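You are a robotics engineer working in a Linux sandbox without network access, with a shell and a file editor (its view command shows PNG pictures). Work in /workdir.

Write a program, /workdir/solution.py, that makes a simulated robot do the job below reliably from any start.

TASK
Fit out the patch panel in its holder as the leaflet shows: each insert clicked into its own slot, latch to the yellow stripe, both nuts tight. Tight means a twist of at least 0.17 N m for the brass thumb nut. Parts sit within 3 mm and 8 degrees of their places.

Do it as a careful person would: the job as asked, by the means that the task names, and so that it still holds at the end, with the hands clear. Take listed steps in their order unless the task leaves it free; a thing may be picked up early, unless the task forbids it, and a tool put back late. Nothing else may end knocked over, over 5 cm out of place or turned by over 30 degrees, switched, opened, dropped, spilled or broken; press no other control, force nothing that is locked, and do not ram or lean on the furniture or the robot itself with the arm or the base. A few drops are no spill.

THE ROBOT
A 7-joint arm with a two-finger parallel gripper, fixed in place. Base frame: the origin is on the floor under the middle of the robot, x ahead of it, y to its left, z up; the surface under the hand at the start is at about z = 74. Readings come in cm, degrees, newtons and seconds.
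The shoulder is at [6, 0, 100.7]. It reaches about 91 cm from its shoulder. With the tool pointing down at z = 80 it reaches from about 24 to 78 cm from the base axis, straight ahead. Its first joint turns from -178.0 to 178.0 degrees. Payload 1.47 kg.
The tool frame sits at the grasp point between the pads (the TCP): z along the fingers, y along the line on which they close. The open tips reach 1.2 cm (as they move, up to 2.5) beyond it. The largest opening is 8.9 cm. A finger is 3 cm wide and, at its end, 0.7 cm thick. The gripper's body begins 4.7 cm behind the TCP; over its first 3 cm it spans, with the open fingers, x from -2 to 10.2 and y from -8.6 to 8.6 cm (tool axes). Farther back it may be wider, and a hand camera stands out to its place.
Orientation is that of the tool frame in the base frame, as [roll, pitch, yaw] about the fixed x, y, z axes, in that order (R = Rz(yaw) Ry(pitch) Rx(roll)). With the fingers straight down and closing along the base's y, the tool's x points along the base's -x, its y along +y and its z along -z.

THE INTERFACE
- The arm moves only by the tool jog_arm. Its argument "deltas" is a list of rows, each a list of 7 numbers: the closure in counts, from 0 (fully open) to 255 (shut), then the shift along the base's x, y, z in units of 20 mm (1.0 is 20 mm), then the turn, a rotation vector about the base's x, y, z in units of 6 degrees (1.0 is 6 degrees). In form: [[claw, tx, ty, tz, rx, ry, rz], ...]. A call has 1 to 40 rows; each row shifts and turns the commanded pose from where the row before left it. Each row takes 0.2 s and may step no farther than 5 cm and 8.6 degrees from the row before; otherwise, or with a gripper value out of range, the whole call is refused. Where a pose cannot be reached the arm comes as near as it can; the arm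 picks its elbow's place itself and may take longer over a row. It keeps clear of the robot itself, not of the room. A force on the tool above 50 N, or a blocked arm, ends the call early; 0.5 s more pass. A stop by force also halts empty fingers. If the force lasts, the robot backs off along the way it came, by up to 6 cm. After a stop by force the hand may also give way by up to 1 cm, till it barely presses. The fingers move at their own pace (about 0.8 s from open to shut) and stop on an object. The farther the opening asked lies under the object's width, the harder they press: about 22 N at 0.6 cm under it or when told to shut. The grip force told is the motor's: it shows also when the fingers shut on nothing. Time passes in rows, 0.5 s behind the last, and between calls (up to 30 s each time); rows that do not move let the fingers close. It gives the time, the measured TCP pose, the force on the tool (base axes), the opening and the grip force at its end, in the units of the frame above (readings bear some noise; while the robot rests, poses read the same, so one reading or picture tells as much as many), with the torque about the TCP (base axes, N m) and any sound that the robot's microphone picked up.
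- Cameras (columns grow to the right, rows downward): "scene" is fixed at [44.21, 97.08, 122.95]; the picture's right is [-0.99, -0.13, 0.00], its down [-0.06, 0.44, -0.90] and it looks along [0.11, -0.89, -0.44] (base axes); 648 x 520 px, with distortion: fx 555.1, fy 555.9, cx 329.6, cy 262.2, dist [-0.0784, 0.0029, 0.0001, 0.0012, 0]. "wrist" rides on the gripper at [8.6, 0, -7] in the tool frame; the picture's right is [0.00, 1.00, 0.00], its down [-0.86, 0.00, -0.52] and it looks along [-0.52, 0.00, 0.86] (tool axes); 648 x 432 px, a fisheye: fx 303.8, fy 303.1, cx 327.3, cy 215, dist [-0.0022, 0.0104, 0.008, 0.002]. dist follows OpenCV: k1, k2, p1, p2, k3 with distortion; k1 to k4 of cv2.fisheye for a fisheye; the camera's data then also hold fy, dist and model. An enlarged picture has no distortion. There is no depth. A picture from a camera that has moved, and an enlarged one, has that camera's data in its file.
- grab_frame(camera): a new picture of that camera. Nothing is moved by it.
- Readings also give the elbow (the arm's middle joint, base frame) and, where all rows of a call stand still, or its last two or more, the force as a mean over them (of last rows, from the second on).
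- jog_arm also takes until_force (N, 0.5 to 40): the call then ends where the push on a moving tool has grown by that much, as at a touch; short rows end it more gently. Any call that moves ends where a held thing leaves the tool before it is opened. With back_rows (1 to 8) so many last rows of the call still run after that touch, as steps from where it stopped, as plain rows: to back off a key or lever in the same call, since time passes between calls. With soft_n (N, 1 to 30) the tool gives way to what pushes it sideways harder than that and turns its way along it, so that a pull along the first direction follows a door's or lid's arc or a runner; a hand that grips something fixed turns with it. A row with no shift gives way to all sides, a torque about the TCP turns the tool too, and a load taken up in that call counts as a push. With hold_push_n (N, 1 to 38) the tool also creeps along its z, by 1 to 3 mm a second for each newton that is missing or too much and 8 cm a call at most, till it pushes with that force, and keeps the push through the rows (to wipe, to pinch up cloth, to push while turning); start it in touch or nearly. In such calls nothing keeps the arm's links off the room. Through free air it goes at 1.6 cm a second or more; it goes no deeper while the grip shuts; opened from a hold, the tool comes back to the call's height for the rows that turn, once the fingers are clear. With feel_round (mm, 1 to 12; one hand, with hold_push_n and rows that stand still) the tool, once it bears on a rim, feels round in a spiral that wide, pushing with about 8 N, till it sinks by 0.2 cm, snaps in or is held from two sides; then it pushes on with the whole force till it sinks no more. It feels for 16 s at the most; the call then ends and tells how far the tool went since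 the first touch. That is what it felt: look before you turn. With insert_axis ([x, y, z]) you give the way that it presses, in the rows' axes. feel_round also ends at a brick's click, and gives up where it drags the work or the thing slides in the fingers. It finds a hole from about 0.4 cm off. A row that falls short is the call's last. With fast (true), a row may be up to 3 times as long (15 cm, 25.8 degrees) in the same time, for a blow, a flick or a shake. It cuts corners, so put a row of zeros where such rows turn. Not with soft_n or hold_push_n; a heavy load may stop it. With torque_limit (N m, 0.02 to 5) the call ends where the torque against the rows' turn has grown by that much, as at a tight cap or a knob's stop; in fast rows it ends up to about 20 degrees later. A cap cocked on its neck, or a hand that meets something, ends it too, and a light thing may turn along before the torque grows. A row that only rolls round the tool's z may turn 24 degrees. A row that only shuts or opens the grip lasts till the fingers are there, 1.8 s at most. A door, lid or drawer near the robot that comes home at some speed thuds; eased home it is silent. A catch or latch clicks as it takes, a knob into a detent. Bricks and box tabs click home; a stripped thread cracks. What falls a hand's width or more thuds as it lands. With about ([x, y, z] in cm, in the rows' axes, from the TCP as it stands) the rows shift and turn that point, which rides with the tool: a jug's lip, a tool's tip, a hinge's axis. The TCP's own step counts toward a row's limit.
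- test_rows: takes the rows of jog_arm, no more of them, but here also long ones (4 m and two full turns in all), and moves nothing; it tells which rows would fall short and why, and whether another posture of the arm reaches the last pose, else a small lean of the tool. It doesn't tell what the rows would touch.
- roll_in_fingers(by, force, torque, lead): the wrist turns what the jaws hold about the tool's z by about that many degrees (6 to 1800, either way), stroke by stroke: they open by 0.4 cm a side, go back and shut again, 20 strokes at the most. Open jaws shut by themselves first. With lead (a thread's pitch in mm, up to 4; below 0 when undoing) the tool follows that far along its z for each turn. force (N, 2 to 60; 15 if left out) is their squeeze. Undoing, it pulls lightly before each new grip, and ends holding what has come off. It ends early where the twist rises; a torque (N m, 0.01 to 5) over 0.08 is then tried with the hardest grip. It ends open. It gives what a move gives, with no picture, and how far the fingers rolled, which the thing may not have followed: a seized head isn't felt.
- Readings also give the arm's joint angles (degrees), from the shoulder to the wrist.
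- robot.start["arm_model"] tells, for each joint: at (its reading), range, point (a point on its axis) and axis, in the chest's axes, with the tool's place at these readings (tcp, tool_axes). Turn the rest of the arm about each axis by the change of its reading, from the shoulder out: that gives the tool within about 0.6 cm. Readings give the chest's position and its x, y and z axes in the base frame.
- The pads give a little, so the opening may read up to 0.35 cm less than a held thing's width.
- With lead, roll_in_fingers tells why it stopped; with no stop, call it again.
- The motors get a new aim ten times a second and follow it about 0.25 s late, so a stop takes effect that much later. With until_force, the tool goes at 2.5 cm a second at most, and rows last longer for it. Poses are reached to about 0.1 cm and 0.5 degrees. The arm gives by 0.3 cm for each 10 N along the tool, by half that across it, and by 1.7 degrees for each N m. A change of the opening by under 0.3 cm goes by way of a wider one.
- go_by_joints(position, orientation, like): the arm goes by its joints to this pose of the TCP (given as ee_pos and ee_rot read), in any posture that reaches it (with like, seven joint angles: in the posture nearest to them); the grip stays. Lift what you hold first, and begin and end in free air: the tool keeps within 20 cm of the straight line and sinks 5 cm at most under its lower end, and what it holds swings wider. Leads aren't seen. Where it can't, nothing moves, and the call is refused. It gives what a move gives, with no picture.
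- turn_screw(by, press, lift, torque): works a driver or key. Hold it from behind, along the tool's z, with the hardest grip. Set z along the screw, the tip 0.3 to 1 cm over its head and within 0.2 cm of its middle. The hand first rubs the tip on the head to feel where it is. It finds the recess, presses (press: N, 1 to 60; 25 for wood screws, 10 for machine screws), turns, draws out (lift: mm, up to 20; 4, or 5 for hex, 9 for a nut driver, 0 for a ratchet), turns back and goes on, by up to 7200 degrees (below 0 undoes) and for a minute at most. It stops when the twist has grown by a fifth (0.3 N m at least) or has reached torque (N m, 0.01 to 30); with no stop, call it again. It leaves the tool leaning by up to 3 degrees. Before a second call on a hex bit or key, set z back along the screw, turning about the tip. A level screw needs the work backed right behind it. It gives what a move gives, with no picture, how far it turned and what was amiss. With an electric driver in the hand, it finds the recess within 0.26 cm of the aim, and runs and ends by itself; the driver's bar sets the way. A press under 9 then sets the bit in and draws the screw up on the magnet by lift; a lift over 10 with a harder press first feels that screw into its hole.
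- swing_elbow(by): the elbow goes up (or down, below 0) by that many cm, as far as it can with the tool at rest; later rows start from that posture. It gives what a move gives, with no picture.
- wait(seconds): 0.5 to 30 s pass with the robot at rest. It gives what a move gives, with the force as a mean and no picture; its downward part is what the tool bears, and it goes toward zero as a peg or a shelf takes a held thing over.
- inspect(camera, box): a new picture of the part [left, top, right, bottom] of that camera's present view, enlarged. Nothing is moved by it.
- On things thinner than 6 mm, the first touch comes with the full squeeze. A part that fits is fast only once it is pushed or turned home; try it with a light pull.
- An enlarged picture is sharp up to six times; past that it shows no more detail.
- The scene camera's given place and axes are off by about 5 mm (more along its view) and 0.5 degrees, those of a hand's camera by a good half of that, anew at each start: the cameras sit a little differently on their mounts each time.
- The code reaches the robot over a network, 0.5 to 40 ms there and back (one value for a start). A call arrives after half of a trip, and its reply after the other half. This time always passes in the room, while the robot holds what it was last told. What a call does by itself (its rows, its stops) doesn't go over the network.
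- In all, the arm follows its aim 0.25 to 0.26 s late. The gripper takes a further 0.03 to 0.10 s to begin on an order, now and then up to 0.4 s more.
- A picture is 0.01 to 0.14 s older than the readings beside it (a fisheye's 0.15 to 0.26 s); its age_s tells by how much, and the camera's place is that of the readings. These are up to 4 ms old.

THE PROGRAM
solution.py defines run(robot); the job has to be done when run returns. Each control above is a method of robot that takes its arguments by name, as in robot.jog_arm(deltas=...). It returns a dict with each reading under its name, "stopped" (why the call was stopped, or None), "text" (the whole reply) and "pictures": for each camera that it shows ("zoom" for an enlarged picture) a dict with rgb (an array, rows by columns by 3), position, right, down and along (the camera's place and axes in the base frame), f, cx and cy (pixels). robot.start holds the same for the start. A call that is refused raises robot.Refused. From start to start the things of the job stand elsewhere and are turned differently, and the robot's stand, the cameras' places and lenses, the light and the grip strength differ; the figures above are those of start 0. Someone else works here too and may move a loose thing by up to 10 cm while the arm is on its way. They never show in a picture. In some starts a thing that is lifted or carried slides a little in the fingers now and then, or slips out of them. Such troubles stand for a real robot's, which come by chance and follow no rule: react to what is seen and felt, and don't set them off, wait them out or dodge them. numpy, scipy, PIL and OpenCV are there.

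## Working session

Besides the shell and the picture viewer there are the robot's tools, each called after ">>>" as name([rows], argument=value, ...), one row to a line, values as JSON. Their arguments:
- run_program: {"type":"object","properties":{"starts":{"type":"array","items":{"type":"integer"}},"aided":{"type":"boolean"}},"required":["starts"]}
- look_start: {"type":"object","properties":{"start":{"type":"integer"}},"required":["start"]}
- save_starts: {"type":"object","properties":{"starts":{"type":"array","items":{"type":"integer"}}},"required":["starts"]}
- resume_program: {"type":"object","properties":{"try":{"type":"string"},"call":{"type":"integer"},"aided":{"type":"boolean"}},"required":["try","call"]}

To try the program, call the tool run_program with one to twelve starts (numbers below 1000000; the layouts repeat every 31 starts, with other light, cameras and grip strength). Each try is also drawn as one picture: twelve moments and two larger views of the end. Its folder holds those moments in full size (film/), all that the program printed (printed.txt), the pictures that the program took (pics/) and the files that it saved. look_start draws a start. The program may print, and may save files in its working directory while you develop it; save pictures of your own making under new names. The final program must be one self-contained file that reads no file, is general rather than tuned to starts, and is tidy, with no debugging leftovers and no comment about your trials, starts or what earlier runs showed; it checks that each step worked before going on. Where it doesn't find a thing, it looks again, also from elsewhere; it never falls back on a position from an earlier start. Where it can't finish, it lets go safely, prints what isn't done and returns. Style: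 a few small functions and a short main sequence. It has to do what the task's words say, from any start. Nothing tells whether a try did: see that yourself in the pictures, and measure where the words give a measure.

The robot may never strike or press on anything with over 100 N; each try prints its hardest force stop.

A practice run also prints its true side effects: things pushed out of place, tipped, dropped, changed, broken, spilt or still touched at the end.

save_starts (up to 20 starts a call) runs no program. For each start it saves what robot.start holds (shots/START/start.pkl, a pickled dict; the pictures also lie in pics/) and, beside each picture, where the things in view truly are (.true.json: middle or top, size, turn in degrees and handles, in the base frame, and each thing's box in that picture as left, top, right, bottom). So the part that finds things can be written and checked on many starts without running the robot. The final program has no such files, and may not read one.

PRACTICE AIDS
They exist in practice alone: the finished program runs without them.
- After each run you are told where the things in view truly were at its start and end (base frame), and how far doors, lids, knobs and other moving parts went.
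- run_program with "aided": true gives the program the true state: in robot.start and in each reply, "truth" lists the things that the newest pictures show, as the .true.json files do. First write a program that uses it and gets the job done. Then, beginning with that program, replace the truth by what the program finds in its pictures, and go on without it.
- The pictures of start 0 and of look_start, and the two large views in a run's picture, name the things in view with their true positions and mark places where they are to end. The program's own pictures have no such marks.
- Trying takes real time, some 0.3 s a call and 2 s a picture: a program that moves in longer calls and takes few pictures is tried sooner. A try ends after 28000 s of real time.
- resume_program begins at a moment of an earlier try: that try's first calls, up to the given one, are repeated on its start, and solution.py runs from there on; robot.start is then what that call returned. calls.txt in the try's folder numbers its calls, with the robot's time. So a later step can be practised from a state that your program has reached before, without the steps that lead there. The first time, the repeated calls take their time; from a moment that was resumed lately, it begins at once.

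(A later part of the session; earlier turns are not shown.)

```bash
cd /workdir && cat src/g_pick.py src/h_fit.py src/z_main.py src/y_debug.py
```

```text
# ---------------------------------------------------------------- picking up and setting down

# For fitting a part: the fingertips' height on it, and the span of its y between the pads.
GRIPS = {"jack": (1.4, -1.05, 1.22), "blank": (1.35, -0.6, 0.6), "spacer": (2.0, -0.7, 0.7),
         "nut": (0.22, -1.2, 1.2), "bar": (0.22, -0.7, 0.7)}
SPARE = 0.9


@dataclass
class Grasp:
    """A tool pose, the width that it closes on, and what speaks against it."""
    pose: np.ndarray
    width: float
    cost: float = 0.0
    fits: bool = False

    @property
    def opening(self):
        return round(self.width + SPARE, 1)


def fitting_grasps(part):
    """The upright grasps with which a part can go straight to its seat."""
    height, low, high = GRIPS[part.kind]
    if part.kind == "bar":
        ways = [(8.8, 180), (13.8, 0)]
    else:
        ways = [(0, yaw) for yaw in range(0, 360, 15 if part.kind in ROUND else 180)]
    return [Grasp(part.pose @ hand_down((x, (low + high) / 2, height + TIP), yaw), high - low, fits=True)
            for x, yaw in ways]


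def moving_grasps(part):
    """Grasps that only serve to take a part elsewhere: leaning, askew or high up if need be."""
    grasps, hull = [], part.hull
    tall = np.ptp(hull[:, 2])
    yaws, shifts = ((0, 180), (0, -4, 4)) if part.kind == "bar" else (range(0, 360, 15), (0,))
    for yaw, shift in product(yaws, shifts):
        frame = pose(part.middle - (0, 0, tall / 2), heading(part.pose[:3, 0]) + yaw)
        across = place(inverse(frame), hull)[:, 1]
        askew = 0 if part.kind in ROUND else abs((yaw + 45) % 90 - 45)
        for lean, height in product(range(-21, 66, 7), (0.3, 1.2, 1.9, 2.4)):
            sin = np.sin(np.radians(lean))
            at = (shift, (across.min() + across.max()) / 2, height + 1.5 * abs(sin) * (1 - abs(sin)))
            if height < tall - 0.55:
                T = frame @ pose(at, pitch=-lean) @ hand_down((1.5 * sin, 0, TIP), 0)
                grasps.append(Grasp(T, np.ptp(across), 8 + abs(lean) / 20 + askew / 4 + height))
    return grasps


def hover_for(cell, grasp):
    lowest = place(grasp.pose, hand_shape(grasp.opening).hull)[:, 2].min()
    return raised(grasp.pose, cell.table + 4.3 - lowest)


def grasp_cost(cell, grasp, obstacles):
    """Small where the hand has room all round, infinite where it cannot go."""
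    T, hand = grasp.pose, hand_shape(grasp.opening)
    if not (in_reach(T) and in_reach(hover_for(cell, grasp))):
        return np.inf
    room = gap(hand, T, obstacles)
    if room < 0.2 or place(T, hand.hull[:24])[:, 2].min() < cell.table + 2:
        return np.inf
    twist = wrist_of(T)[1]
    return (grasp.cost + 20 * cell.crowding(T, grasp.opening) + 4 * max(1.2 - room, 0)
            + max(abs(twist) - 130, 0) / 15 + abs(twist - wrist_of(cell.arm.tool)[1]) / 150)


def best_grasp(cell, grasps, obstacles):
    """The best of these grasps, with its whole cost."""
    best = Grasp(np.eye(4), 0, np.inf)
    for grasp in sorted(grasps, key=lambda grasp: grasp.cost):
        if grasp.cost < best.cost:
            near = obstacles[np.linalg.norm(obstacles - grasp.pose[:3, 3], axis=1) < 14]
            best = min(best, replace(grasp, cost=grasp_cost(cell, grasp, near)), key=lambda g: g.cost)
    return best


def plan(cell, part, rather=None):
    """The best grasp of a part; one like the grasp `rather` is preferred."""
    grasps = fitting_grasps(part) + moving_grasps(part)
    for grasp in grasps if rather else ():
        grasp.cost += 2 * (np.linalg.norm(turn_of(inverse(rather.pose) @ grasp.pose)) > 20)
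    return best_grasp(cell, grasps, cell.obstacles(but=part))


def look_closely(cell, part, grasp):
    """Hovers over a part and sees it anew; gives None if it is no longer there."""
    cell.arm.grip(grasp.opening)
    cell.travel(hover_for(cell, grasp))
    if part.kind == "bar":
        view = cell.arm.zoom(place(cell.arm.tool, (5, 0, 6)), 24)
    else:
        view = cell.arm.zoom(part.middle, 10)
    seen = [new for new in cell.update(view) if new.name == part.name]
    cell.loose = [other for other in cell.loose if other is not part]
    return min(seen, key=lambda new: np.linalg.norm(new.middle - part.middle), default=None)


def close_on(cell, part, grasp):
    """Goes down round a part, shuts the fingers and checks what they hold."""
    arm = cell.arm
    if not (arm.settle(raised(hover_for(cell, grasp), -0.4)) and arm.settle(grasp.pose, force=5)):
        raise Trouble(f"the fingers touched something beside the {part.name}")
    arm.grip(0)
    cell.loose.remove(part)
    if not (-0.4 if grasp.fits else 1 - grasp.width) < arm.width - grasp.width < 0.15:
        arm.grip(grasp.opening)
        raise Trouble(f"the fingers did not close on the {part.name}")
    held = part.moved(inverse(grasp.pose))
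    held.pose[:3, 3] += place(inverse(arm.tool), grasp.pose[:3, 3]) * (1, 0, 1)
    if part.kind in ROUND:
        held.pose[:3, 1] = (0, -1, 0)
        held.pose[:3, 0] = np.cross(held.pose[:3, 1], held.pose[:3, 2])
    cell.held = held


def let_go(cell, spare=SPARE):
    """Opens the fingers; gives the part where it was left."""
    arm = cell.arm
    part, cell.held = cell.held.moved(arm.tool), None
    arm.grip(arm.width + spare)
    return part


def set_down(cell):
    """Stands the held part on a free spot in front of the panel."""
    arm, held, obstacles = cell.arm, cell.held, cell.obstacles()
    options = []
    for u, v, yaw in product(range(-24, 25, 3), range(-24, -5, 3), range(0, 360, 90)):
        T = cell.panel @ pose((u, v, -PANEL_HEIGHT), yaw)
        room = gap(held.shape, T, obstacles)
        if room > 2.2 and 35 < apart(T, pose(SHOULDER)) < 67:
            cost = apart(T, arm.tool) / 10 + max(4 - room, 0) + yaw % 180 / 45
            options.append(Grasp(T @ inverse(held.pose), arm.width, cost))
    grasp = best_grasp(cell, options, obstacles)
    if grasp.cost == np.inf:
        raise Trouble(f"there is no room to set down the {held.name}")
    lift = cell.table + 4.3 - place(grasp.pose, held.hull)[:, 2].min()
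    cell.travel(within_reach(raised(grasp.pose, lift)))
    if arm.shift(raised(grasp.pose, 0.8), 5) and arm.tool[2, 3] > grasp.pose[2, 3] + 1.5:
        raise Trouble(f"something is in the way of the {held.name}")
    arm.shift(raised(grasp.pose, -0.6), 3, step=0.15)
    cell.loose.append(let_go(cell))
    arm.move(within_reach(raised(arm.tool, 4)))


def fetch(cell, name):
    """Takes up a part of that name; one that is hard to get at is first moved."""
    arm, looked_round, doubts = cell.arm, False, 0
    part = None
    for _ in range(14):
        if not part:
            part = min(cell.find(name), key=lambda part: plan(cell, part).cost - 10 * part.match)
            grasp = plan(cell, part)
        if grasp.cost > 14 and not looked_round:
            cell.update(cell.tile(*place(inverse(cell.panel), part.middle)[:2] + (0, 4)))
            part, looked_round = None, True
            continue
        if grasp.cost == np.inf:
            raise Trouble(f"the {name} cannot be reached")
        part = look_closely(cell, part, grasp)
        if not part:
            continue
        grasp = plan(cell, part, rather=grasp)
        change = inverse(hover_for(cell, grasp)) @ arm.tool
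        if np.linalg.norm(change[:3, 3]) > 1.5 or np.linalg.norm(turn_of(change)) > 25:
            continue
        if grasp.fits and part.kind in INSERT and not part.sure and doubts < 3:
            doubts += 1
            continue
        close_on(cell, part, grasp)
        if grasp.fits:
            return
        set_down(cell)
        part = None
    raise Trouble(f"the {name} could not be taken up")


# ---------------------------------------------------------------- fitting the parts

# How far above its seat a part is held for the last look, and where it first meets the panel.
LOOK_HEIGHT = {"jack": 3.9, "blank": 3.9, "spacer": 6.6, "bar": 3.0, "nut": 2.0}
ENTRY_HEIGHT = {"jack": 0.9, "blank": 0.9, "spacer": 5.8, "bar": 2.2, "nut": 1.2}
STROKE = 250


def seats_for(kind, x, z):
    """The poses on the panel at which a part sits right."""
    if kind == "bar":
        return [pose((x, 0, z)), pose((-x, 0, z), 180)]
    return [pose((x, 0, z), yaw) for yaw in ((0, 180) if kind in ROUND else (0,))]


def tool_for(cell, seat, height=0.0):
    """The tool pose that puts the held part so high over its seat."""
    held = cell.held
    return within_reach(raised(cell.panel @ seat, height) @ inverse(held.pose), held.pose[:3, 3])


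def see_held(cell):
    """Sees how the part lies in the fingers; it can only slide along the pads."""
    def slid(T, x):
        pad = pose((0, 0, TIP - 0.5))
        return tool @ pad @ pose((x[0], x[3] / 4, x[1]), pitch=10 * x[2]) @ inverse(tool @ pad) @ T

    arm, held, tool = cell.arm, cell.held, cell.arm.tool
    if held.kind == "bar":
        view = arm.zoom(place(tool, (6, 0, TIP)), 16)
    else:
        view = arm.zoom(place(tool, held.middle), 6)
    cell.last_view = view


def bring_over(cell, seat):
    """Holds the part right over its seat, going by a picture of both."""
    arm, kind = cell.arm, cell.held.kind
    cell.travel(tool_for(cell, seat, LOOK_HEIGHT[kind]))
    see_held(cell)
    middle = place(cell.panel, (0.7 * place(inverse(cell.panel), arm.tool[:3, 3])[0], 0, 0))
    cell.panel = follow_panel(arm.zoom(middle, 20), cell.panel)
    entry = ENTRY_HEIGHT[kind] + 0.35
    return all(arm.settle(tool_for(cell, seat, height), force=4)
               for height in ((LOOK_HEIGHT[kind] + entry) / 2, entry))


def lacking(cell, seat):
    """How far the held part is still above its seat."""
    return place(inverse(cell.panel @ seat) @ cell.arm.tool, cell.held.pose[:3, 3])[2]


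def press(cell, seat, height, force, step=0.2):
    """Lowers the held part to that height over its seat, or until it pushes with that force."""
    return cell.arm.shift(raised(cell.arm.aim, min(height - lacking(cell, seat), 0)), force, step)


def feel_for(cell):
    """Feels round for the slot or the stud that the part has missed."""
    cell.arm.follow([], rest=3, hold_push_n=8, feel_round=3, insert_axis=[0, 0, -1])
    cell.arm.aim = cell.arm.tool


def click_in(cell, seat):
    arm = cell.arm
    arm.heard = ""
    press(cell, seat, -0.7, 12)
    if "snap" not in arm.heard and lacking(cell, seat) < 1.3:
        feel_for(cell)
        if "snap" not in arm.heard and lacking(cell, seat) < 0.5:
            press(cell, seat, -0.9, 12)
    return "snap" in arm.heard


def slip_on(cell, seat):
    """Lowers a spacer, the bar or a nut over the studs as far as it goes."""
    kind = cell.held.kind
    entry = ENTRY_HEIGHT[kind]
    if press(cell, seat, entry - 0.6, 4) and lacking(cell, seat) > entry - 0.35:
        feel_for(cell)
    if lacking(cell, seat) > entry - 0.3:
        return False
    if kind == "spacer":
        press(cell, seat, 1.0, 6, step=0.5)
    press(cell, seat, -0.6, 4)
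    return kind == "nut" or lacking(cell, seat) < 0.4


def spin(arm, degrees, step=23.0, sink=0.0, **options):
    """Turns the tool clockwise about its own axis; tells whether it was stopped."""
    count = int(abs(degrees) / step) + 1
    path = [arm.aim @ pose((0, 0, sink * s), degrees * s) for s in np.arange(1, count + 1) / count]
    return arm.follow(path, rest=1, **options)


def regrip(cell, seat):
    """Lets go of the nut on its stud, turns back and grips it anew."""
    arm = cell.arm
    arm.grip(3.3)
    spin(arm, -STROKE / 2 - arm.twist)
    at = place(cell.panel @ seat, (0, 0, TIP + 0.4))
    arm.settle(within_reach(hand_down(at, lean_and_yaw(arm.aim)[1])))
    arm.grip(0)
    if abs(arm.width - 2.35) > 0.3:
        cell.held = None
        raise Trouble("the nut is not on its stud")


def tighten(cell, seat):
    """Screws a nut down in quick strokes; a slow one then has to meet the full twist."""
    arm, twists = cell.arm, [0.24, 0.23, 0.22, 0.21, 0.2, 0.2]
    for _ in range(22):
        stroke = max(STROKE / 2 - arm.twist, 20)
        snug = spin(arm, stroke, sink=stroke / 2200, torque_limit=0.12)
        regrip(cell, seat)
        if snug and spin(arm, 70, step=3, sink=0.03, torque_limit=twists.pop(0)):
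            return True
        if not twists:
            break
        if snug:
            regrip(cell, seat)
    return False


def fit_part(cell, name, x, z):
    arm = cell.arm
    fetch(cell, name)
    kind = cell.held.kind
    seat = min(seats_for(kind, x, z), key=lambda seat: abs(
        wrist_of(tool_for(cell, seat))[1] - (-180 if kind == "nut" else arm.twist)))
    for _ in range(3):
        if bring_over(cell, seat) and (click_in if kind in INSERT else slip_on)(cell, seat):
            break
    else:
        raise Trouble(f"the {name} did not go onto its seat")
    tight = kind != "nut" or tighten(cell, seat)
    part = let_go(cell, 0.6)
    cell.fitted.append(replace(part, pose=cell.panel @ seat))
    arm.move(within_reach(raised(arm.tool, LOOK_HEIGHT[kind] - 1)))
    if not tight:
        print("A nut did not take the full twist.")


# ---------------------------------------------------------------- the job

def recover(cell):
    """Gets the hand free after a step that failed."""
    arm = cell.arm
    arm.grip(0 if cell.held else arm.width)
    if cell.held and arm.width < 0.6:
        cell.held = None
    with suppress(Trouble):
        if cell.held:
            set_down(cell)


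def persist(cell, step):
    for tries_left in range(3, -1, -1):
        try:
            return fit_part(cell, *step)
        except Trouble as trouble:
            print(f"{step[0]}: {trouble}")
            recover(cell)
            if not tries_left:
                raise


def run(robot):
    arm, steps = Arm(robot), list(STEPS)
    try:
        cell = locate_panel(arm)
        cell.survey()
        while steps:
            persist(cell, steps[0])
            steps.pop(0)
        cell.travel(cell.viewpoint(cell.panel[:3, 3], 34))
    except Trouble as trouble:
        print(f"Stopped: {trouble}. Not fitted: {', '.join(step[0] for step in steps)}.")

# ======== development only
import time as _time, pickle as _pickle
_LOG=[]; _G={'t0':_time.time(),'n':0,'truth':[], 'pics':[]}
def _note(*a):
    line='%4d %5.0f '%(_G['n'],_G.get('t',0))+' '.join(str(np.round(x,2).tolist()) if isinstance(x,(np.ndarray,float)) else str(x) for x in a)
    open('log.txt','a').write(line+'\n')
class _Robot:
    def __init__(s,r): s.r=r; s.start=r.start; s.Refused=r.Refused
    def __getattr__(s,k):
        f=getattr(s.r,k)
        def call(**kw):
            if _time.time()-_G['t0']>4500 or _G['n']>1100: raise RuntimeError('dev time limit')
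            rep=f(**kw); _G['n']+=1; _G['t']=rep.get('time_s',_G.get('t',0))
            if rep.get('truth') is not None: _G['truth']=rep['truth']
            opts={a:b for a,b in kw.items() if a not in('deltas','camera','like')}
            open('calls.log','a').write('%d %.1f %s rows=%d %s pos=%s rot=%s F=%s Tz=%s w=%s J7=%s %s %s\n'%(_G['n'],_G['t'],k,len(kw.get('deltas',[])),opts,rep.get('ee_pos'),rep.get('ee_rot'),rep.get('mean force',rep.get('ft_force')),rep.get('ft_torque'),rep.get('width'),(rep.get('joint angles') or [0]*7)[6],rep.get('heard',''),rep.get('stopped') or ''))
            _held(rep)
            if kw.get('feel_round') or rep.get('stopped'): open('calls.log','a').write('      '+rep['text'].replace('\n',' | ')[:330]+'\n')
            return rep
        return call
def _true(part):
    c=[t for t in _G['truth'] if 'centre' in t and (part.kind in t['name']) and (part.kind!='jack' or part.colour in t['name'])]
    if not c: return None
    mid=place(part.pose,(part.shape.hull.min(0)+part.shape.hull.max(0))/2)
    t=min(c,key=lambda t:np.linalg.norm(t['centre']-mid))
    return (mid-t['centre']).round(2).tolist(), round(float(wrapped(heading(part.pose[:3,0])-t.get('yaw',0))),1), 'tilt',t.get('tilt')
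def _held(rep):
    c=_G.get('cell')
    if c and c.held and 'ee_rot' in rep and rep.get('truth'):
        T=pose(rep['ee_pos'],*rep['ee_rot'][::-1]); p=c.held.moved(T); r=_true(p)
        if r: open('calls.log','a').write('         held %s true-belief(tool)=%s yaw %s %s\n'%(p.name,(-np.array(r[0])@T[:3,:3]).round(2).tolist(),r[1],r[3]))
def _wrap(name,after=None,before=None,owner=None):
    g=globals(); f=getattr(owner,name) if owner else g[name]
    def w(*a,**k):
        if before: before(*a,**k)
        r=f(*a,**k)
        if after: after(r,*a,**k)
        return r
    setattr(owner,name,w) if owner else g.__setitem__(name,w)
def _uv(cell,p): return place(inverse(cell.panel),p.middle)[:2].round(1).tolist()
def _keep(kind,cell,view,**more):
    d=dict(view.data); d['rgb']=np.uint8(d['rgb'])
    _G['k']=_G.get('k',0)+1
    _pickle.dump(dict(kind=kind,n=_G['n'],pic=d,tool=view.tool,opening=view.opening,mount=cell.arm.mount,panel=cell.panel,tint=cell.table_tint,truth=_G['truth'],
        held=cell.held and (cell.held.kind,cell.held.pose,cell.held.colour),fitted=[(p.kind,p.pose,p.colour) for p in cell.fitted],loose=[(p.kind,p.pose,p.colour) for p in cell.loose],**more),open('v%04d_%s.pkl'%(_G['n'],kind),'wb'))
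_wrap('locate_panel',lambda c,arm:_note('panel',c.panel[:3,3],float(heading(c.panel[:3,0])),'mount',arm.mount[:3,3],turn_of(arm.mount)))
_wrap('update',lambda r,c,v:_note('  sees',[(p.name,_uv(c,p),round(float(p.match),2),int(p.sure)) for p in r]),lambda c,v:_keep('look',c,v),owner=Cell)
_wrap('look_closely',lambda r,c,p,g:_note(' close look',p.name,'cost %.1f'%g.cost,'fits' if g.fits else 'moves',r and (r.middle-p.middle).round(2).tolist(),r and _true(r)))
_wrap('close_on',lambda r,c,p,g:_note(' holds',p.name,c.arm.width,'of',float(g.width),c.held.pose[:3,3],'twist',c.arm.twist))
_wrap('set_down',lambda r,c:_note(' set down',_uv(c,c.loose[-1])))
_wrap('see_held',lambda r,c:(_keep('held',c,c.last_view),_note(' in hand',c.held.pose[:3,3],turn_of(pose(roll=180)@c.held.pose),_true(c.held.moved(c.arm.tool)))))
_wrap('follow_panel',lambda r,v,p:_note(' panel moved',(inverse(p)@r)[:3,3],float(heading((inverse(p)@r)[:3,0])),len(panel_marks(v,r,.15))))
_wrap('bring_over',lambda r,c,s:_note(' over',r,place(inverse(c.panel@s)@c.arm.tool,c.held.pose[:3,3])))
_wrap('press',lambda r,c,s,*a,**k:_note('  press',a,bool(r),place(inverse(c.panel@s)@c.arm.tool,c.held.pose[:3,3]),c.arm.force,c.arm.heard))
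_wrap('feel_for',lambda r,c:_note('  FELT',c.arm.force,c.arm.heard))
_wrap('tighten',lambda r,c,s:_note(' tight',r,float(lacking(c,s))))
_wrap('fit_part',None,lambda c,*s:(_G.update(cell=c),_note('STEP',s[0],float(s[1]))))
_wrap('recover',None,lambda c:_note('RECOVER',c.held and c.held.name,c.arm.width))
_run=run
def run(robot):
    try: _run(_Robot(robot))
    finally: print('calls',_G['n'],'sim',_G.get('t'),'real',round(_time.time()-_G['t0']))
```

>>> run_program(starts=[167,168,170,171,172,173,175,176,177,179,181,182], aided=true)

```text
start 167: the program ran to its end; ended at 699 s after 315 calls; force stops 0; side effects: none; picture: runs/019_start167/film.png
truly, at the start (base frame, cm): cable bar middle [44.6, 5.8, 74.5], turned 79.0 degrees; long spacer middle [43.3, 26.5, 75.8], turned -158.0 degrees; long spacer middle [58.7, 37.0, 75.8], turned 110.0 degrees; blue keystone jack middle [58.9, 14.4, 75.6], turned -135.0 degrees; yellow keystone jack middle [77.0, 36.0, 75.6], turned -134.0 degrees; blank insert middle [75.3, 7.8, 75.2], turned -56.0 degrees; red keystone jack middle [72.1, 43.0, 75.6], turned 125.0 degrees; green keystone jack middle [71.2, -1.0, 75.6], turned 38.0 degrees; white keystone jack middle [56.1, 25.2, 75.6], turned 174.0 degrees; blank insert middle [45.6, 36.4, 75.2], turned 141.0 degrees; orange keystone jack middle [74.1, 23.7, 75.6], turned -77.0 degrees; brass thumb nut middle [57.6, 29.9, 74.7], turned -135.0 degrees; brass thumb nut middle [52.0, 19.6, 74.7], turned 52.0 degrees; orange patch lead middle [59.5, -22.3, 74.3]; first orange patch plug middle [69.1, -17.7, 74.5], turned -90.0 degrees; second orange patch plug middle [69.1, -26.9, 74.5], turned -90.0 degrees
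truly, at the end (base frame, cm): cable bar middle [59.7, 20.4, 75.5], turned 98.0 degrees; long spacer middle [61.1, 24.4, 74.7], turned -95.0 degrees; long spacer middle [57.1, 27.8, 74.6], turned 94.0 degrees; blue keystone jack middle [81.0, 24.0, 74.8], turned -175.0 degrees; yellow keystone jack middle [67.6, 27.3, 77.0], turned -90.0 degrees; blank insert middle [74.2, 27.7, 75.0], turned 3.0 degrees; red keystone jack middle [67.6, 22.3, 77.0], turned -90.0 degrees; green keystone jack middle [67.6, 19.8, 77.0], turned -90.0 degrees; white keystone jack middle [67.6, 17.3, 77.0], turned -90.0 degrees; blank insert middle [67.5, 12.5, 76.9], turned 159.0 degrees; orange keystone jack middle [55.7, 16.9, 75.1], turned 65.0 degrees; brass thumb nut middle [57.5, 29.9, 74.7], turned -132.0 degrees; brass thumb nut middle [60.1, 31.6, 74.7], turned 157.0 degrees; patch panel middle [67.5, 21.1, 78.6], turned -90.0 degrees; patch panel leaflet middle [90.7, 10.5, 87.3], turned -95.0 degrees
truly, parts that move: first orange patch plug latch turns from 0 (shut) to 8 (open) degrees: -0 at the start, -0 to -0 on the way, -0 at the end
calls 315 sim 698.8 real 1512

start 168: the program ran to its end; ended at 745 s after 330 calls; force stops 0; side effects: none; picture: runs/019_start168/film.png
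truly, at the start (base frame, cm): cable bar middle [48.2, 19.8, 74.5], turned 105.0 degrees; long spacer middle [70.0, 26.4, 75.8], turned 106.0 degrees; long spacer middle [67.7, -1.7, 75.8], turned -61.0 degrees; blue keystone jack middle [53.5, 0.8, 75.6], turned -101.0 degrees; yellow keystone jack middle [58.5, 39.4, 75.6], turned 54.0 degrees; blank insert middle [70.5, 2.5, 75.2], turned -110.0 degrees; red keystone jack middle [41.0, 0.4, 75.6], turned 31.0 degrees; green keystone jack middle [59.0, -8.8, 75.6], turned 56.0 degrees; white keystone jack middle [71.9, 18.6, 75.6], turned -57.0 degrees; blank insert middle [65.2, 39.7, 75.2], turned 63.0 degrees; orange keystone jack middle [78.6, 44.0, 75.6], turned 95.0 degrees; brass thumb nut middle [51.1, 40.3, 74.7], turned -163.0 degrees; brass thumb nut middle [56.3, -3.3, 74.7], turned -93.0 degrees; orange patch lead middle [54.5, -27.3, 74.3]; first orange patch plug middle [64.1, -22.7, 74.5], turned -90.0 degrees; second orange patch plug middle [64.1, -31.9, 74.5], turned -90.0 degrees
truly, at the end (base frame, cm): cable bar middle [57.6, 17.7, 74.5], turned 92.0 degrees; long spacer middle [70.1, 26.3, 75.8], turned 114.0 degrees; long spacer middle [62.5, 4.8, 78.0], turned 18.0 degrees; blue keystone jack middle [50.5, 26.4, 75.1], turned 95.0 degrees; yellow keystone jack middle [62.6, 22.3, 77.0], turned -90.0 degrees; blank insert middle [62.6, 19.8, 76.6], turned -90.0 degrees; red keystone jack middle [40.0, -4.5, 74.8], turned -64.0 degrees; green keystone jack middle [42.0, -1.9, 75.1], turned 49.0 degrees; white keystone jack middle [62.6, 12.3, 77.0], turned -90.0 degrees; blank insert middle [65.3, 39.7, 75.2], turned 63.0 degrees; orange keystone jack middle [46.0, 37.6, 74.8],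 turned -172.0 degrees; brass thumb nut middle [65.8, 52.8, 74.9], turned 103.0 degrees; brass thumb nut middle [52.5, -30.4, 74.7], turned -153.0 degrees; orange patch lead middle [54.5, -27.3, 74.3]; first orange patch plug middle [64.1, -22.6, 74.5], turned -90.0 degrees; second orange patch plug middle [64.2, -31.9, 74.5], turned -89.0 degrees
truly, parts that move: first orange patch plug latch turns from 0 (shut) to 8 (open) degrees: -0 at the start, -0 to -0 on the way, -0 at the end
calls 330 sim 745.3 real 1498

start 170: the program ran to its end; ended at 717 s after 347 calls; force stops 0; side effects: none; picture: runs/019_start170/film.png
truly, at the start (base frame, cm): cable bar middle [53.5, 17.3, 74.5], turned -90.0 degrees; long spacer middle [63.3, 33.5, 75.8], turned -108.0 degrees; long spacer middle [74.0, -13.0, 75.8], turned 57.0 degrees; blue keystone jack middle [45.0, 18.5, 75.6], turned 81.0 degrees; yellow keystone jack middle [48.8, 11.1, 75.6], turned -79.0 degrees; blank insert middle [68.5, -0.2, 75.2], turned -127.0 degrees; red keystone jack middle [55.7, -2.6, 75.6], turned -179.0 degrees; green keystone jack middle [36.6, -3.7, 75.6], turned 135.0 degrees; white keystone jack middle [41.3, 8.7, 75.6], turned -18.0 degrees; blank insert middle [60.4, 44.9, 75.2], turned 55.0 degrees; orange keystone jack middle [57.4, 16.2, 75.6], turned 60.0 degrees; brass thumb nut middle [71.9, 34.7, 74.7], turned -29.0 degrees; brass thumb nut middle [50.8, -16.2, 74.7], turned 140.0 degrees; patch panel middle [62.5, 16.0, 78.6], turned -90.0 degrees; orange patch lead middle [54.5, -27.3, 74.3]; first orange patch plug middle [64.1, -22.7, 74.5], turned -90.0 degrees
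truly, at the end (base frame, cm): cable bar middle [58.3, 16.7, 74.5], turned -90.0 degrees; long spacer middle [62.5, 27.3, 78.0], turned -58.0 degrees; long spacer middle [62.1, 0.6, 74.6], turned 94.0 degrees; blue keystone jack middle [62.6, 24.7, 77.0], turned -90.0 degrees; yellow keystone jack middle [62.6, 22.2, 77.0], turned -90.0 degrees; blank insert middle [67.7, -0.1, 75.2], turned -127.0 degrees; red keystone jack middle [62.6, 17.2, 77.0], turned -90.0 degrees; green keystone jack middle [62.6, 14.7, 77.0], turned -90.0 degrees; white keystone jack middle [62.6, 12.2, 77.0], turned -90.0 degrees; blank insert middle [62.6, 9.5, 77.0], turned -85.0 degrees; orange keystone jack middle [62.6, 7.2, 77.0], turned -90.0 degrees; brass thumb nut middle [56.7, 36.9, 74.7], turned -24.0 degrees; brass thumb nut middle [61.2, -21.3, 74.7], turned 62.0 degrees; first orange patch plug latch middle [65.5, -22.8, 75.0], turned to -0.0 degrees (shut 0.0, open 8.0); first orange patch plug middle [64.2, -22.8, 74.5], turned -90.0 degrees; orange patch lead middle [54.5, -27.3, 74.3]
truly, parts that move: first orange patch plug latch turns from 0 (shut) to 8 (open) degrees: -0 at the start, -0 to -0 on the way, -0 at the end
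calls 347 sim 716.8 real 1466

start 171: the program ran to its end; ended at 690 s after 335 calls; force stops 0; side effects: none; picture: runs/019_start171/film.png
truly, at the start (base frame, cm): cable bar middle [45.1, 21.8, 74.5], turned 0.0 degrees; long spacer middle [60.3, 30.0, 75.8], turned 6.0 degrees; long spacer middle [61.4, 2.0, 75.8], turned -76.0 degrees; blue keystone jack middle [68.8, -16.5, 75.6], turned -177.0 degrees; yellow keystone jack middle [61.2, 25.8, 75.6], turned -102.0 degrees; blank insert middle [73.6, -10.9, 75.2], turned -31.0 degrees; red keystone jack middle [65.7, 35.9, 75.6], turned -103.0 degrees; green keystone jack middle [55.1, 14.0, 75.6], turned 59.0 degrees; white keystone jack middle [52.5, 6.3, 75.6], turned 89.0 degrees; blank insert middle [74.5, 21.0, 75.2], turned 98.0 degrees; orange keystone jack middle [53.8, 29.4, 75.6], turned 173.0 degrees; brass thumb nut middle [59.7, 14.8, 74.7], turned 146.0 degrees; brass thumb nut middle [44.5, -7.2, 74.7], turned 1.0 degrees; patch panel middle [67.5, 11.0, 78.6], turned -90.0 degrees
truly, at the end (base frame, cm): cable bar middle [51.1, 29.3, 74.5], turned -20.0 degrees; long spacer middle [60.4, 29.8, 75.8], turned -3.0 degrees; long spacer middle [57.9, 1.1, 74.6], turned -98.0 degrees; blue keystone jack middle [67.5, 19.7, 77.0], turned -90.0 degrees; yellow keystone jack middle [67.5, 17.2, 77.0], turned -91.0 degrees; blank insert middle [77.9, 5.1, 75.0], turned 3.0 degrees; red keystone jack middle [67.6, 12.2, 77.0], turned -90.0 degrees; green keystone jack middle [67.6, 9.7, 77.0], turned -90.0 degrees; white keystone jack middle [67.6, 7.2, 77.0], turned -90.0 degrees; blank insert middle [95.9, 23.9, 75.1], turned 146.0 degrees; orange keystone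 jack middle [67.6, 2.2, 77.0], turned -90.0 degrees; brass thumb nut middle [59.6, -3.5, 74.9], turned -116.0 degrees; brass thumb nut middle [78.6, 18.9, 74.7], turned -55.0 degrees; patch panel middle [67.5, 11.0, 78.6], turned -90.0 degrees; patch panel leaflet middle [88.9, -0.4, 87.3], turned -93.0 degrees; first orange patch plug middle [69.1, -27.7, 74.5], turned -90.0 degrees
truly, parts that move: first orange patch plug latch turns from 0 (shut) to 8 (open) degrees: -0 at the start, -0 to -0 on the way, -0 at the end
calls 335 sim 690.2 real 1525

start 172: the program ran to its end; ended at 1162 s after 376 calls; force stops 0; side effects: none; picture: runs/019_start172/film.png
truly, at the start (base frame, cm): cable bar middle [54.3, 31.0, 74.5], turned -90.0 degrees; long spacer middle [44.5, 26.6, 75.8], turned -31.0 degrees; long spacer middle [54.1, 14.3, 75.8], turned 23.0 degrees; blue keystone jack middle [80.8, -4.0, 75.6], turned -39.0 degrees; yellow keystone jack middle [40.3, 14.7, 75.6], turned -177.0 degrees; blank insert middle [47.5, 13.7, 75.2], turned -131.0 degrees; red keystone jack middle [39.5, 27.9, 75.6], turned 9.0 degrees; green keystone jack middle [60.5, 5.6, 75.6], turned 140.0 degrees; white keystone jack middle [73.8, 3.0, 75.6], turned -116.0 degrees; blank insert middle [68.2, 45.5, 75.2], turned -125.0 degrees; orange keystone jack middle [50.7, 53.9, 75.6], turned 26.0 degrees; brass thumb nut middle [47.9, 18.7, 74.7], turned -158.0 degrees; brass thumb nut middle [68.0, 12.1, 74.7], turned -29.0 degrees; orange patch lead middle [54.5, -17.3, 74.3]; first orange patch plug middle [64.1, -12.7, 74.5], turned -90.0 degrees; patch panel middle [62.5, 26.0, 78.6], turned -90.0 degrees
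truly, at the end (base frame, cm): cable bar middle [62.6, 26.0, 79.7], turned -90.0 degrees; long spacer middle [47.1, 25.7, 74.6], turned -126.0 degrees; long spacer middle [62.6, 37.3, 78.0], turned 23.0 degrees; blue keystone jack middle [62.6, 34.7, 77.0], turned -90.0 degrees; yellow keystone jack middle [45.0, 24.3, 75.1], turned -90.0 degrees; blank insert middle [57.8, 21.2, 75.2], turned -167.0 degrees; red keystone jack middle [43.4, 29.0, 74.8], turned 67.0 degrees; green keystone jack middle [69.7, 26.8, 74.8], turned 72.0 degrees; white keystone jack middle [62.6, 22.2, 77.0], turned -90.0 degrees; blank insert middle [50.5, 50.0, 75.2], turned -90.0 degrees; orange keystone jack middle [62.6, 17.2, 77.0], turned -90.0 degrees; brass thumb nut middle [54.2, 33.6, 74.7], turned 172.0 degrees; brass thumb nut middle [62.6, 14.7, 82.1], turned 85.0 degrees; patch panel middle [62.5, 26.0, 78.6], turned -90.0 degrees; patch panel leaflet middle [86.3, 28.2, 87.3], turned -93.0 degrees; first orange patch plug middle [64.1, -12.7, 74.5], turned -90.0 degrees
truly, parts that move: first orange patch plug latch turns from 0 (shut) to 8 (open) degrees: -0 at the start, -0 to -0 on the way, -0 at the end; second orange patch plug latch turns from 0 (shut) to 8 (open) degrees: -0 at the start, -0 to -0 on the way, -0 at the end
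calls 376 sim 1162.1 real 2235

start 173: the program ran to its end; ended at 654 s after 346 calls; force stops 0; side effects: none; picture: runs/019_start173/film.png
truly, at the start (base frame, cm): cable bar middle [58.1, 1.6, 74.5], turned 178.0 degrees; long spacer middle [72.8, 42.5, 75.8], turned 59.0 degrees; long spacer middle [75.9, -1.8, 75.8], turned -22.0 degrees; blue keystone jack middle [71.3, -4.2, 75.6], turned 153.0 degrees; yellow keystone jack middle [50.0, 24.6, 75.6], turned -12.0 degrees; blank insert middle [41.8, 5.3, 75.2], turned 145.0 degrees; red keystone jack middle [40.6, 38.6, 75.6], turned 151.0 degrees; green keystone jack middle [59.0, 25.9, 75.6], turned 110.0 degrees; white keystone jack middle [75.4, 16.5, 75.6], turned 120.0 degrees; blank insert middle [39.2, 27.7, 75.2], turned -131.0 degrees; orange keystone jack middle [56.6, 41.8, 75.6], turned -133.0 degrees; brass thumb nut middle [74.5, 29.2, 74.7], turned 140.0 degrees; brass thumb nut middle [56.4, 13.9, 74.7], turned 90.0 degrees; orange patch lead middle [59.5, -22.3, 74.3]
truly, at the end (base frame, cm): cable bar middle [67.6, 21.0, 80.3], turned -90.0 degrees; long spacer middle [67.6, 9.6, 78.0], turned 83.0 degrees; long spacer middle [67.5, 32.2, 78.0], turned -8.0 degrees; blue keystone jack middle [67.7, 29.7, 77.0], turned -90.0 degrees; yellow keystone jack middle [67.6, 27.2, 77.0], turned -90.0 degrees; blank insert middle [67.6, 14.7, 76.7], turned -90.0 degrees; red keystone jack middle [67.6, 22.2, 77.0], turned -90.0 degrees; green keystone jack middle [68.0, 19.6, 77.2], turned -75.0 degrees; white keystone jack middle [67.6, 17.2, 77.0], turned -90.0 degrees; blank insert middle [67.3, 24.7, 77.0], turned -90.0 degrees; orange keystone jack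 middle [67.6, 12.2, 77.0], turned -90.0 degrees; brass thumb nut middle [58.5, 29.6, 74.7], turned -156.0 degrees; brass thumb nut middle [56.1, 13.2, 74.9], turned 101.0 degrees; patch panel middle [67.6, 21.0, 78.6], turned -90.0 degrees; patch panel leaflet middle [92.6, 23.8, 87.3], turned -94.0 degrees; red t-shirt middle [52.0, 73.0, 77.3]
truly, parts that move: first orange patch plug latch turns from 0 (shut) to 8 (open) degrees: -0 at the start, -0 to -0 on the way, -0 at the end
calls 346 sim 654.2 real 1453

start 175: the program ran to its end; ended at 583 s after 302 calls; force stops 0; side effects: none; picture: runs/019_start175/film.png
truly, at the start (base frame, cm): cable bar middle [60.9, 20.8, 74.5], turned -89.0 degrees; long spacer middle [75.0, 14.9, 75.8], turned 81.0 degrees; long spacer middle [57.0, 11.9, 75.8], turned 65.0 degrees; blue keystone jack middle [49.6, 5.3, 75.6], turned -123.0 degrees; yellow keystone jack middle [67.8, 31.9, 75.6], turned 163.0 degrees; blank insert middle [75.7, 8.3, 75.2], turned -59.0 degrees; red keystone jack middle [74.4, 37.0, 75.6], turned -96.0 degrees; green keystone jack middle [57.5, -13.1, 75.6], turned 119.0 degrees; white keystone jack middle [54.0, 1.4, 75.6], turned 83.0 degrees; blank insert middle [55.8, 29.5, 75.2], turned -110.0 degrees; orange keystone jack middle [75.1, -2.7, 75.6], turned 70.0 degrees; brass thumb nut middle [56.7, 41.1, 74.7], turned 163.0 degrees; brass thumb nut middle [65.6, -17.7, 74.7], turned -8.0 degrees; orange patch lead middle [59.5, -27.3, 74.3]; first orange patch plug middle [69.1, -22.7, 74.5], turned -90.0 degrees; second orange patch plug middle [69.1, -31.9, 74.5], turned -90.0 degrees
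truly, at the end (base frame, cm): cable bar middle [67.6, 15.9, 80.3], turned -90.0 degrees; long spacer middle [67.5, 4.6, 78.0], turned 97.0 degrees; long spacer middle [67.6, 27.2, 78.0], turned 73.0 degrees; blue keystone jack middle [62.6, 15.4, 75.1], turned 2.0 degrees; yellow keystone jack middle [67.6, 22.2, 77.0], turned -90.0 degrees; blank insert middle [62.7, 7.8, 75.3], turned -33.0 degrees; red keystone jack middle [60.3, 36.8, 75.6], turned 131.0 degrees; green keystone jack middle [67.6, 14.7, 77.0], turned -90.0 degrees; white keystone jack middle [67.6, 12.2, 77.0], turned -90.0 degrees; blank insert middle [67.6, 19.7, 76.6], turned -90.0 degrees; orange keystone jack middle [67.6, 7.2, 77.0], turned -90.0 degrees; brass thumb nut middle [67.8, 26.0, 82.0], turned -169.0 degrees; brass thumb nut middle [79.0, 1.0, 74.9], turned 173.0 degrees; patch panel leaflet middle [91.4, 13.9, 87.3], turned -96.0 degrees; patch panel middle [67.6, 15.9, 78.6], turned -90.0 degrees; first orange patch plug middle [69.1, -22.7, 74.5], turned -90.0 degrees
truly, parts that move: first orange patch plug latch turns from 0 (shut) to 8 (open) degrees: -0 at the start, -0 to -0 on the way, -0 at the end
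calls 302 sim 582.5 real 1412

start 176: the program ran to its end; ended at 850 s after 371 calls; force stops 0; side effects: none; picture: runs/019_start176/film.png
truly, at the start (base frame, cm): cable bar middle [68.8, 21.2, 74.5], turned -90.0 degrees; long spacer middle [54.5, 43.8, 75.8], turned 132.0 degrees; long spacer middle [46.0, 33.0, 75.8], turned 112.0 degrees; blue keystone jack middle [47.0, 16.5, 75.6], turned 62.0 degrees; yellow keystone jack middle [53.6, 28.4, 75.6], turned 149.0 degrees; blank insert middle [54.1, -0.5, 75.2], turned -120.0 degrees; red keystone jack middle [64.6, 42.1, 75.6], turned -22.0 degrees; green keystone jack middle [76.3, 3.0, 75.6], turned 158.0 degrees; white keystone jack middle [57.0, 4.0, 75.6], turned -33.0 degrees; blank insert middle [44.8, 28.1, 75.2], turned 160.0 degrees; orange keystone jack middle [61.9, 47.7, 75.6], turned 51.0 degrees; brass thumb nut middle [69.8, 41.2, 74.7], turned -54.0 degrees; brass thumb nut middle [80.9, 3.2, 74.7], turned -37.0 degrees; orange patch lead middle [54.5, -17.3, 74.3]; first orange patch plug middle [64.1, -12.7, 74.5], turned -90.0 degrees; second orange patch plug middle [64.1, -21.9, 74.5], turned -90.0 degrees
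truly, at the end (base frame, cm): cable bar middle [62.4, 26.0, 80.3], turned -90.0 degrees; long spacer middle [62.5, 14.7, 78.0], turned 129.0 degrees; long spacer middle [62.4, 37.3, 78.0], turned 97.0 degrees; blue keystone jack middle [62.5, 34.8, 77.0], turned -90.0 degrees; yellow keystone jack middle [52.3, 24.5, 74.8], turned -148.0 degrees; blank insert middle [47.5, 6.4, 74.8], turned 128.0 degrees; red keystone jack middle [62.5, 27.3, 77.0], turned -90.0 degrees; green keystone jack middle [62.5, 24.8, 77.0], turned -91.0 degrees; white keystone jack middle [62.5, 22.3, 77.0], turned -91.0 degrees; blank insert middle [55.4, 18.2, 74.8], turned 2.0 degrees; orange keystone jack middle [54.2, 48.7, 74.8], turned -39.0 degrees; brass thumb nut middle [69.8, 41.2, 74.7], turned -54.0 degrees; brass thumb nut middle [69.6, 4.2, 74.7], turned -20.0 degrees; patch panel middle [62.4, 26.0, 78.6], turned -90.0 degrees; first orange patch plug middle [64.1, -12.7, 74.5], turned -90.0 degrees; patch panel leaflet middle [87.2, 28.5, 87.3], turned -83.0 degrees
truly, parts that move: first orange patch plug latch turns from 0 (shut) to 8 (open) degrees: -0 at the start, -0 to -0 on the way, -0 at the end
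calls 371 sim 849.8 real 1775

start 177: the program ran to its end; ended at 684 s after 344 calls; force stops 0; side effects: none; picture: runs/019_start177/film.png
truly, at the start (base frame, cm): cable bar middle [39.6, -4.5, 74.5], turned 71.0 degrees; long spacer middle [73.0, 34.9, 75.8], turned 166.0 degrees; long spacer middle [55.4, 8.9, 75.8], turned 73.0 degrees; blue keystone jack middle [70.9, -9.2, 75.6], turned -31.0 degrees; yellow keystone jack middle [56.2, 33.0, 75.6], turned 16.0 degrees; blank insert middle [45.8, 14.6, 75.2], turned -52.0 degrees; red keystone jack middle [69.0, 26.1, 75.6], turned -21.0 degrees; green keystone jack middle [53.0, -8.1, 75.6], turned 25.0 degrees; white keystone jack middle [58.6, -8.5, 75.6], turned 28.0 degrees; blank insert middle [51.5, 30.3, 75.2], turned -149.0 degrees; orange keystone jack middle [42.2, 19.5, 75.6], turned 65.0 degrees; brass thumb nut middle [61.5, 34.0, 74.7], turned 100.0 degrees; brass thumb nut middle [59.1, -14.3, 74.7], turned 13.0 degrees; patch panel middle [62.5, 11.0, 78.6], turned -90.0 degrees
truly, at the end (base frame, cm): cable bar middle [62.6, 11.1, 80.3], turned 90.0 degrees; long spacer middle [62.6, -0.4, 78.0], turned -145.0 degrees; long spacer middle [62.6, 22.3, 78.0], turned 68.0 degrees; blue keystone jack middle [62.6, 19.8, 77.0], turned -90.0 degrees; yellow keystone jack middle [49.7, 23.6, 75.1], turned -5.0 degrees; blank insert middle [54.5, 19.0, 75.0], turned -113.0 degrees; red keystone jack middle [62.6, 12.3, 77.0], turned -90.0 degrees; green keystone jack middle [62.6, 9.8, 77.0], turned -90.0 degrees; white keystone jack middle [63.2, 5.3, 77.0], turned 47.0 degrees; blank insert middle [53.7, 2.0, 75.2], turned -90.0 degrees; orange keystone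 jack middle [62.6, 2.3, 77.0], turned -90.0 degrees; brass thumb nut middle [71.5, 29.6, 74.9], turned 95.0 degrees; brass thumb nut middle [70.5, -19.1, 74.7], turned 33.0 degrees; first orange patch plug latch middle [65.5, -27.7, 75.0], turned to -0.0 degrees (shut 0.0, open 8.0); first orange patch plug middle [64.1, -27.7, 74.5], turned -90.0 degrees; first bench bullet lead socket middle [73.7, -37.5, 75.0], turned -90.0 degrees
truly, parts that move: first orange patch plug latch turns from 0 (shut) to 8 (open) degrees: -0 at the start, -0 to -0 on the way, -0 at the end; second orange patch plug latch turns from 0 (shut) to 8 (open) degrees: -0 at the start, -0 to -0 on the way, -0 at the end
  return _methods._mean(a, axis=axis, dtype=dtype,
  ret = ret.dtype.type(ret / rcount)
  ret = um.true_divide(
calls 344 sim 683.7 real 1482

start 179: the program ran to its end; ended at 592 s after 324 calls; force stops 0; side effects: none; picture: runs/019_start179/film.png
truly, at the start (base frame, cm): cable bar middle [37.9, 33.9, 74.5], turned -142.0 degrees; long spacer middle [63.2, 40.6, 75.8], turned 35.0 degrees; long spacer middle [56.0, 18.7, 75.8], turned -20.0 degrees; blue keystone jack middle [75.1, 0.3, 75.6], turned 71.0 degrees; yellow keystone jack middle [55.4, 10.3, 75.6], turned -54.0 degrees; blank insert middle [48.5, -7.6, 75.2], turned 6.0 degrees; red keystone jack middle [64.9, 48.6, 75.6], turned 91.0 degrees; green keystone jack middle [50.6, 20.9, 75.6], turned -129.0 degrees; white keystone jack middle [50.8, 1.9, 75.6], turned -86.0 degrees; blank insert middle [44.1, 20.0, 75.2], turned 99.0 degrees; orange keystone jack middle [71.7, 6.9, 75.6], turned -113.0 degrees; brass thumb nut middle [67.7, 40.8, 74.7], turned -67.0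 degrees; brass thumb nut middle [66.4, 2.6, 74.7], turned 61.0 degrees; orange patch lead middle [54.5, -22.3, 74.3]; first orange patch plug middle [64.1, -17.7, 74.5], turned -90.0 degrees; second orange patch plug middle [64.1, -26.9, 74.5], turned -90.0 degrees
truly, at the end (base frame, cm): cable bar middle [62.4, 21.1, 80.3], turned -90.0 degrees; long spacer middle [62.4, 9.7, 78.0], turned 25.0 degrees; long spacer middle [62.4, 32.3, 78.0], turned -25.0 degrees; blue keystone jack middle [62.5, 29.8, 77.0], turned -90.0 degrees; yellow keystone jack middle [62.5, 27.3, 77.0], turned -90.0 degrees; blank insert middle [66.6, -4.0, 74.8], turned 152.0 degrees; red keystone jack middle [68.4, 48.5, 75.6], turned 94.0 degrees; green keystone jack middle [62.5, 19.8, 77.0], turned -90.0 degrees; white keystone jack middle [50.4, 2.4, 74.8], turned -65.0 degrees; blank insert middle [47.4, 26.6, 74.8], turned -10.0 degrees; orange keystone jack middle [62.5, 12.3, 77.0], turned -90.0 degrees; brass thumb nut middle [54.8, 42.2, 75.2], turned -84.0 degrees; brass thumb nut middle [62.6, 18.8, 81.5], turned 68.0 degrees; patch panel middle [62.4, 21.0, 78.6], turned -90.0 degrees; red t-shirt middle [46.9, 73.0, 77.3]; grey washing basket middle [48.0, 72.4, 76.0], turned -90.0 degrees
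truly, parts that move: first orange patch plug latch turns from 0 (shut) to 8 (open) degrees: -0 at the start, -0 to -0 on the way, -0 at the end
calls 324 sim 591.6 real 1247

start 181: the program ran to its end; ended at 615 s after 325 calls; force stops 0; side effects: none; picture: runs/019_start181/film.png
truly, at the start (base frame, cm): cable bar middle [47.7, 5.2, 74.5], turned -18.0 degrees; long spacer middle [76.2, 5.3, 75.8], turned 46.0 degrees; long spacer middle [51.8, -11.5, 75.8], turned -147.0 degrees; blue keystone jack middle [49.6, -2.8, 75.6], turned -85.0 degrees; yellow keystone jack middle [65.1, 20.5, 75.6], turned -110.0 degrees; blank insert middle [55.9, -26.9, 75.2], turned 52.0 degrees; red keystone jack middle [76.8, 12.5, 75.6], turned 12.0 degrees; green keystone jack middle [58.7, -11.1, 75.6], turned 97.0 degrees; white keystone jack middle [61.1, -18.3, 75.6], turned -142.0 degrees; blank insert middle [63.1, 30.9, 75.2], turned 16.0 degrees; orange keystone jack middle [55.4, -2.7, 75.6], turned 153.0 degrees; brass thumb nut middle [51.6, 25.2, 74.7], turned 134.0 degrees; brass thumb nut middle [66.2, -22.0, 74.7], turned 104.0 degrees; red t-shirt middle [51.9, 53.0, 77.3]; grey washing basket middle [53.0, 52.4, 76.0], turned -90.0 degrees
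truly, at the end (base frame, cm): cable bar middle [67.4, 1.1, 80.3], turned 90.0 degrees; long spacer middle [67.4, 12.4, 78.0], turned 48.0 degrees; long spacer middle [67.5, -10.2, 78.0], turned -129.0 degrees; blue keystone jack middle [67.5, 9.8, 77.1], turned -90.0 degrees; yellow keystone jack middle [67.5, 7.3, 77.0], turned -90.0 degrees; blank insert middle [49.2, -36.0, 74.8], turned -125.0 degrees; red keystone jack middle [67.6, 2.3, 77.0], turned -89.0 degrees; green keystone jack middle [67.6, -0.2, 77.0], turned -90.0 degrees; white keystone jack middle [67.6, -2.7, 77.0], turned -89.0 degrees; blank insert middle [49.9, 21.5, 74.8], turned -78.0 degrees; orange keystone jack middle [67.6, -7.7, 77.0], turned -90.0 degrees; brass thumb nut middle [49.6, 25.8, 74.7], turned 17.0 degrees; brass thumb nut middle [80.5, -9.5, 74.7], turned 110.0 degrees; patch panel leaflet middle [91.3, -2.9, 87.3], turned -88.0 degrees; patch panel middle [67.5, 1.1, 78.6], turned -90.0 degrees; first orange patch plug latch middle [70.5, -37.7, 75.0], turned to -0.0 degrees (shut 0.0, open 8.0)
truly, parts that move: first orange patch plug latch turns from 0 (shut) to 8 (open) degrees: -0 at the start, -0 to -0 on the way, -0 at the end
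calls 325 sim 614.8 real 1284

start 182: the program ran to its end; ended at 844 s after 360 calls; force stops 0; side effects: none; picture: runs/019_start182/film.png
truly, at the start (base frame, cm): cable bar middle [52.9, 29.0, 74.5], turned -90.0 degrees; long spacer middle [56.6, 31.5, 75.8], turned -96.0 degrees; long spacer middle [50.2, 8.3, 75.8], turned 64.0 degrees; blue keystone jack middle [80.0, 0.6, 75.6], turned -174.0 degrees; yellow keystone jack middle [48.9, 29.5, 75.6], turned 119.0 degrees; blank insert middle [54.6, 9.4, 75.2], turned -115.0 degrees; red keystone jack middle [44.4, 57.7, 75.6], turned -127.0 degrees; green keystone jack middle [67.2, 0.3, 75.6], turned 36.0 degrees; white keystone jack middle [70.0, 21.5, 75.6], turned -107.0 degrees; blank insert middle [64.2, 51.1, 75.2], turned -149.0 degrees; orange keystone jack middle [56.4, 43.8, 75.6], turned 169.0 degrees; brass thumb nut middle [47.9, 45.6, 74.7], turned -66.0 degrees; brass thumb nut middle [38.6, 12.4, 74.7], turned -45.0 degrees
truly, at the end (base frame, cm): cable bar middle [62.5, 31.1, 79.7], turned -90.0 degrees; long spacer middle [62.5, 19.8, 78.0], turned -97.0 degrees; long spacer middle [56.8, 28.9, 74.6], turned -108.0 degrees; blue keystone jack middle [62.6, 39.8, 77.0], turned -90.0 degrees; yellow keystone jack middle [62.6, 37.3, 77.0], turned -90.0 degrees; blank insert middle [62.6, 34.8, 76.7], turned -89.0 degrees; red keystone jack middle [62.6, 32.3, 77.0], turned -90.0 degrees; green keystone jack middle [62.6, 29.8, 77.0], turned -90.0 degrees; white keystone jack middle [62.6, 27.3, 77.0], turned -89.0 degrees; blank insert middle [56.6, 10.0, 75.2], turned -90.0 degrees; orange keystone jack middle [62.0, 23.9, 77.9], turned -71.0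 degrees; brass thumb nut middle [48.1, 45.5, 74.7], turned -73.0 degrees; brass thumb nut middle [73.3, 19.2, 74.7], turned -49.0 degrees; patch panel middle [62.5, 31.1, 78.6], turned -90.0 degrees; patch panel leaflet middle [87.0, 32.5, 87.3], turned -96.0 degrees; first orange patch plug middle [64.1, -7.7, 74.5], turned -90.0 degrees
truly, parts that move: first orange patch plug latch turns from 0 (shut) to 8 (open) degrees: -0 at the start, -0 to -0 on the way, -0 at the end
calls 360 sim 843.8 real 1766
```

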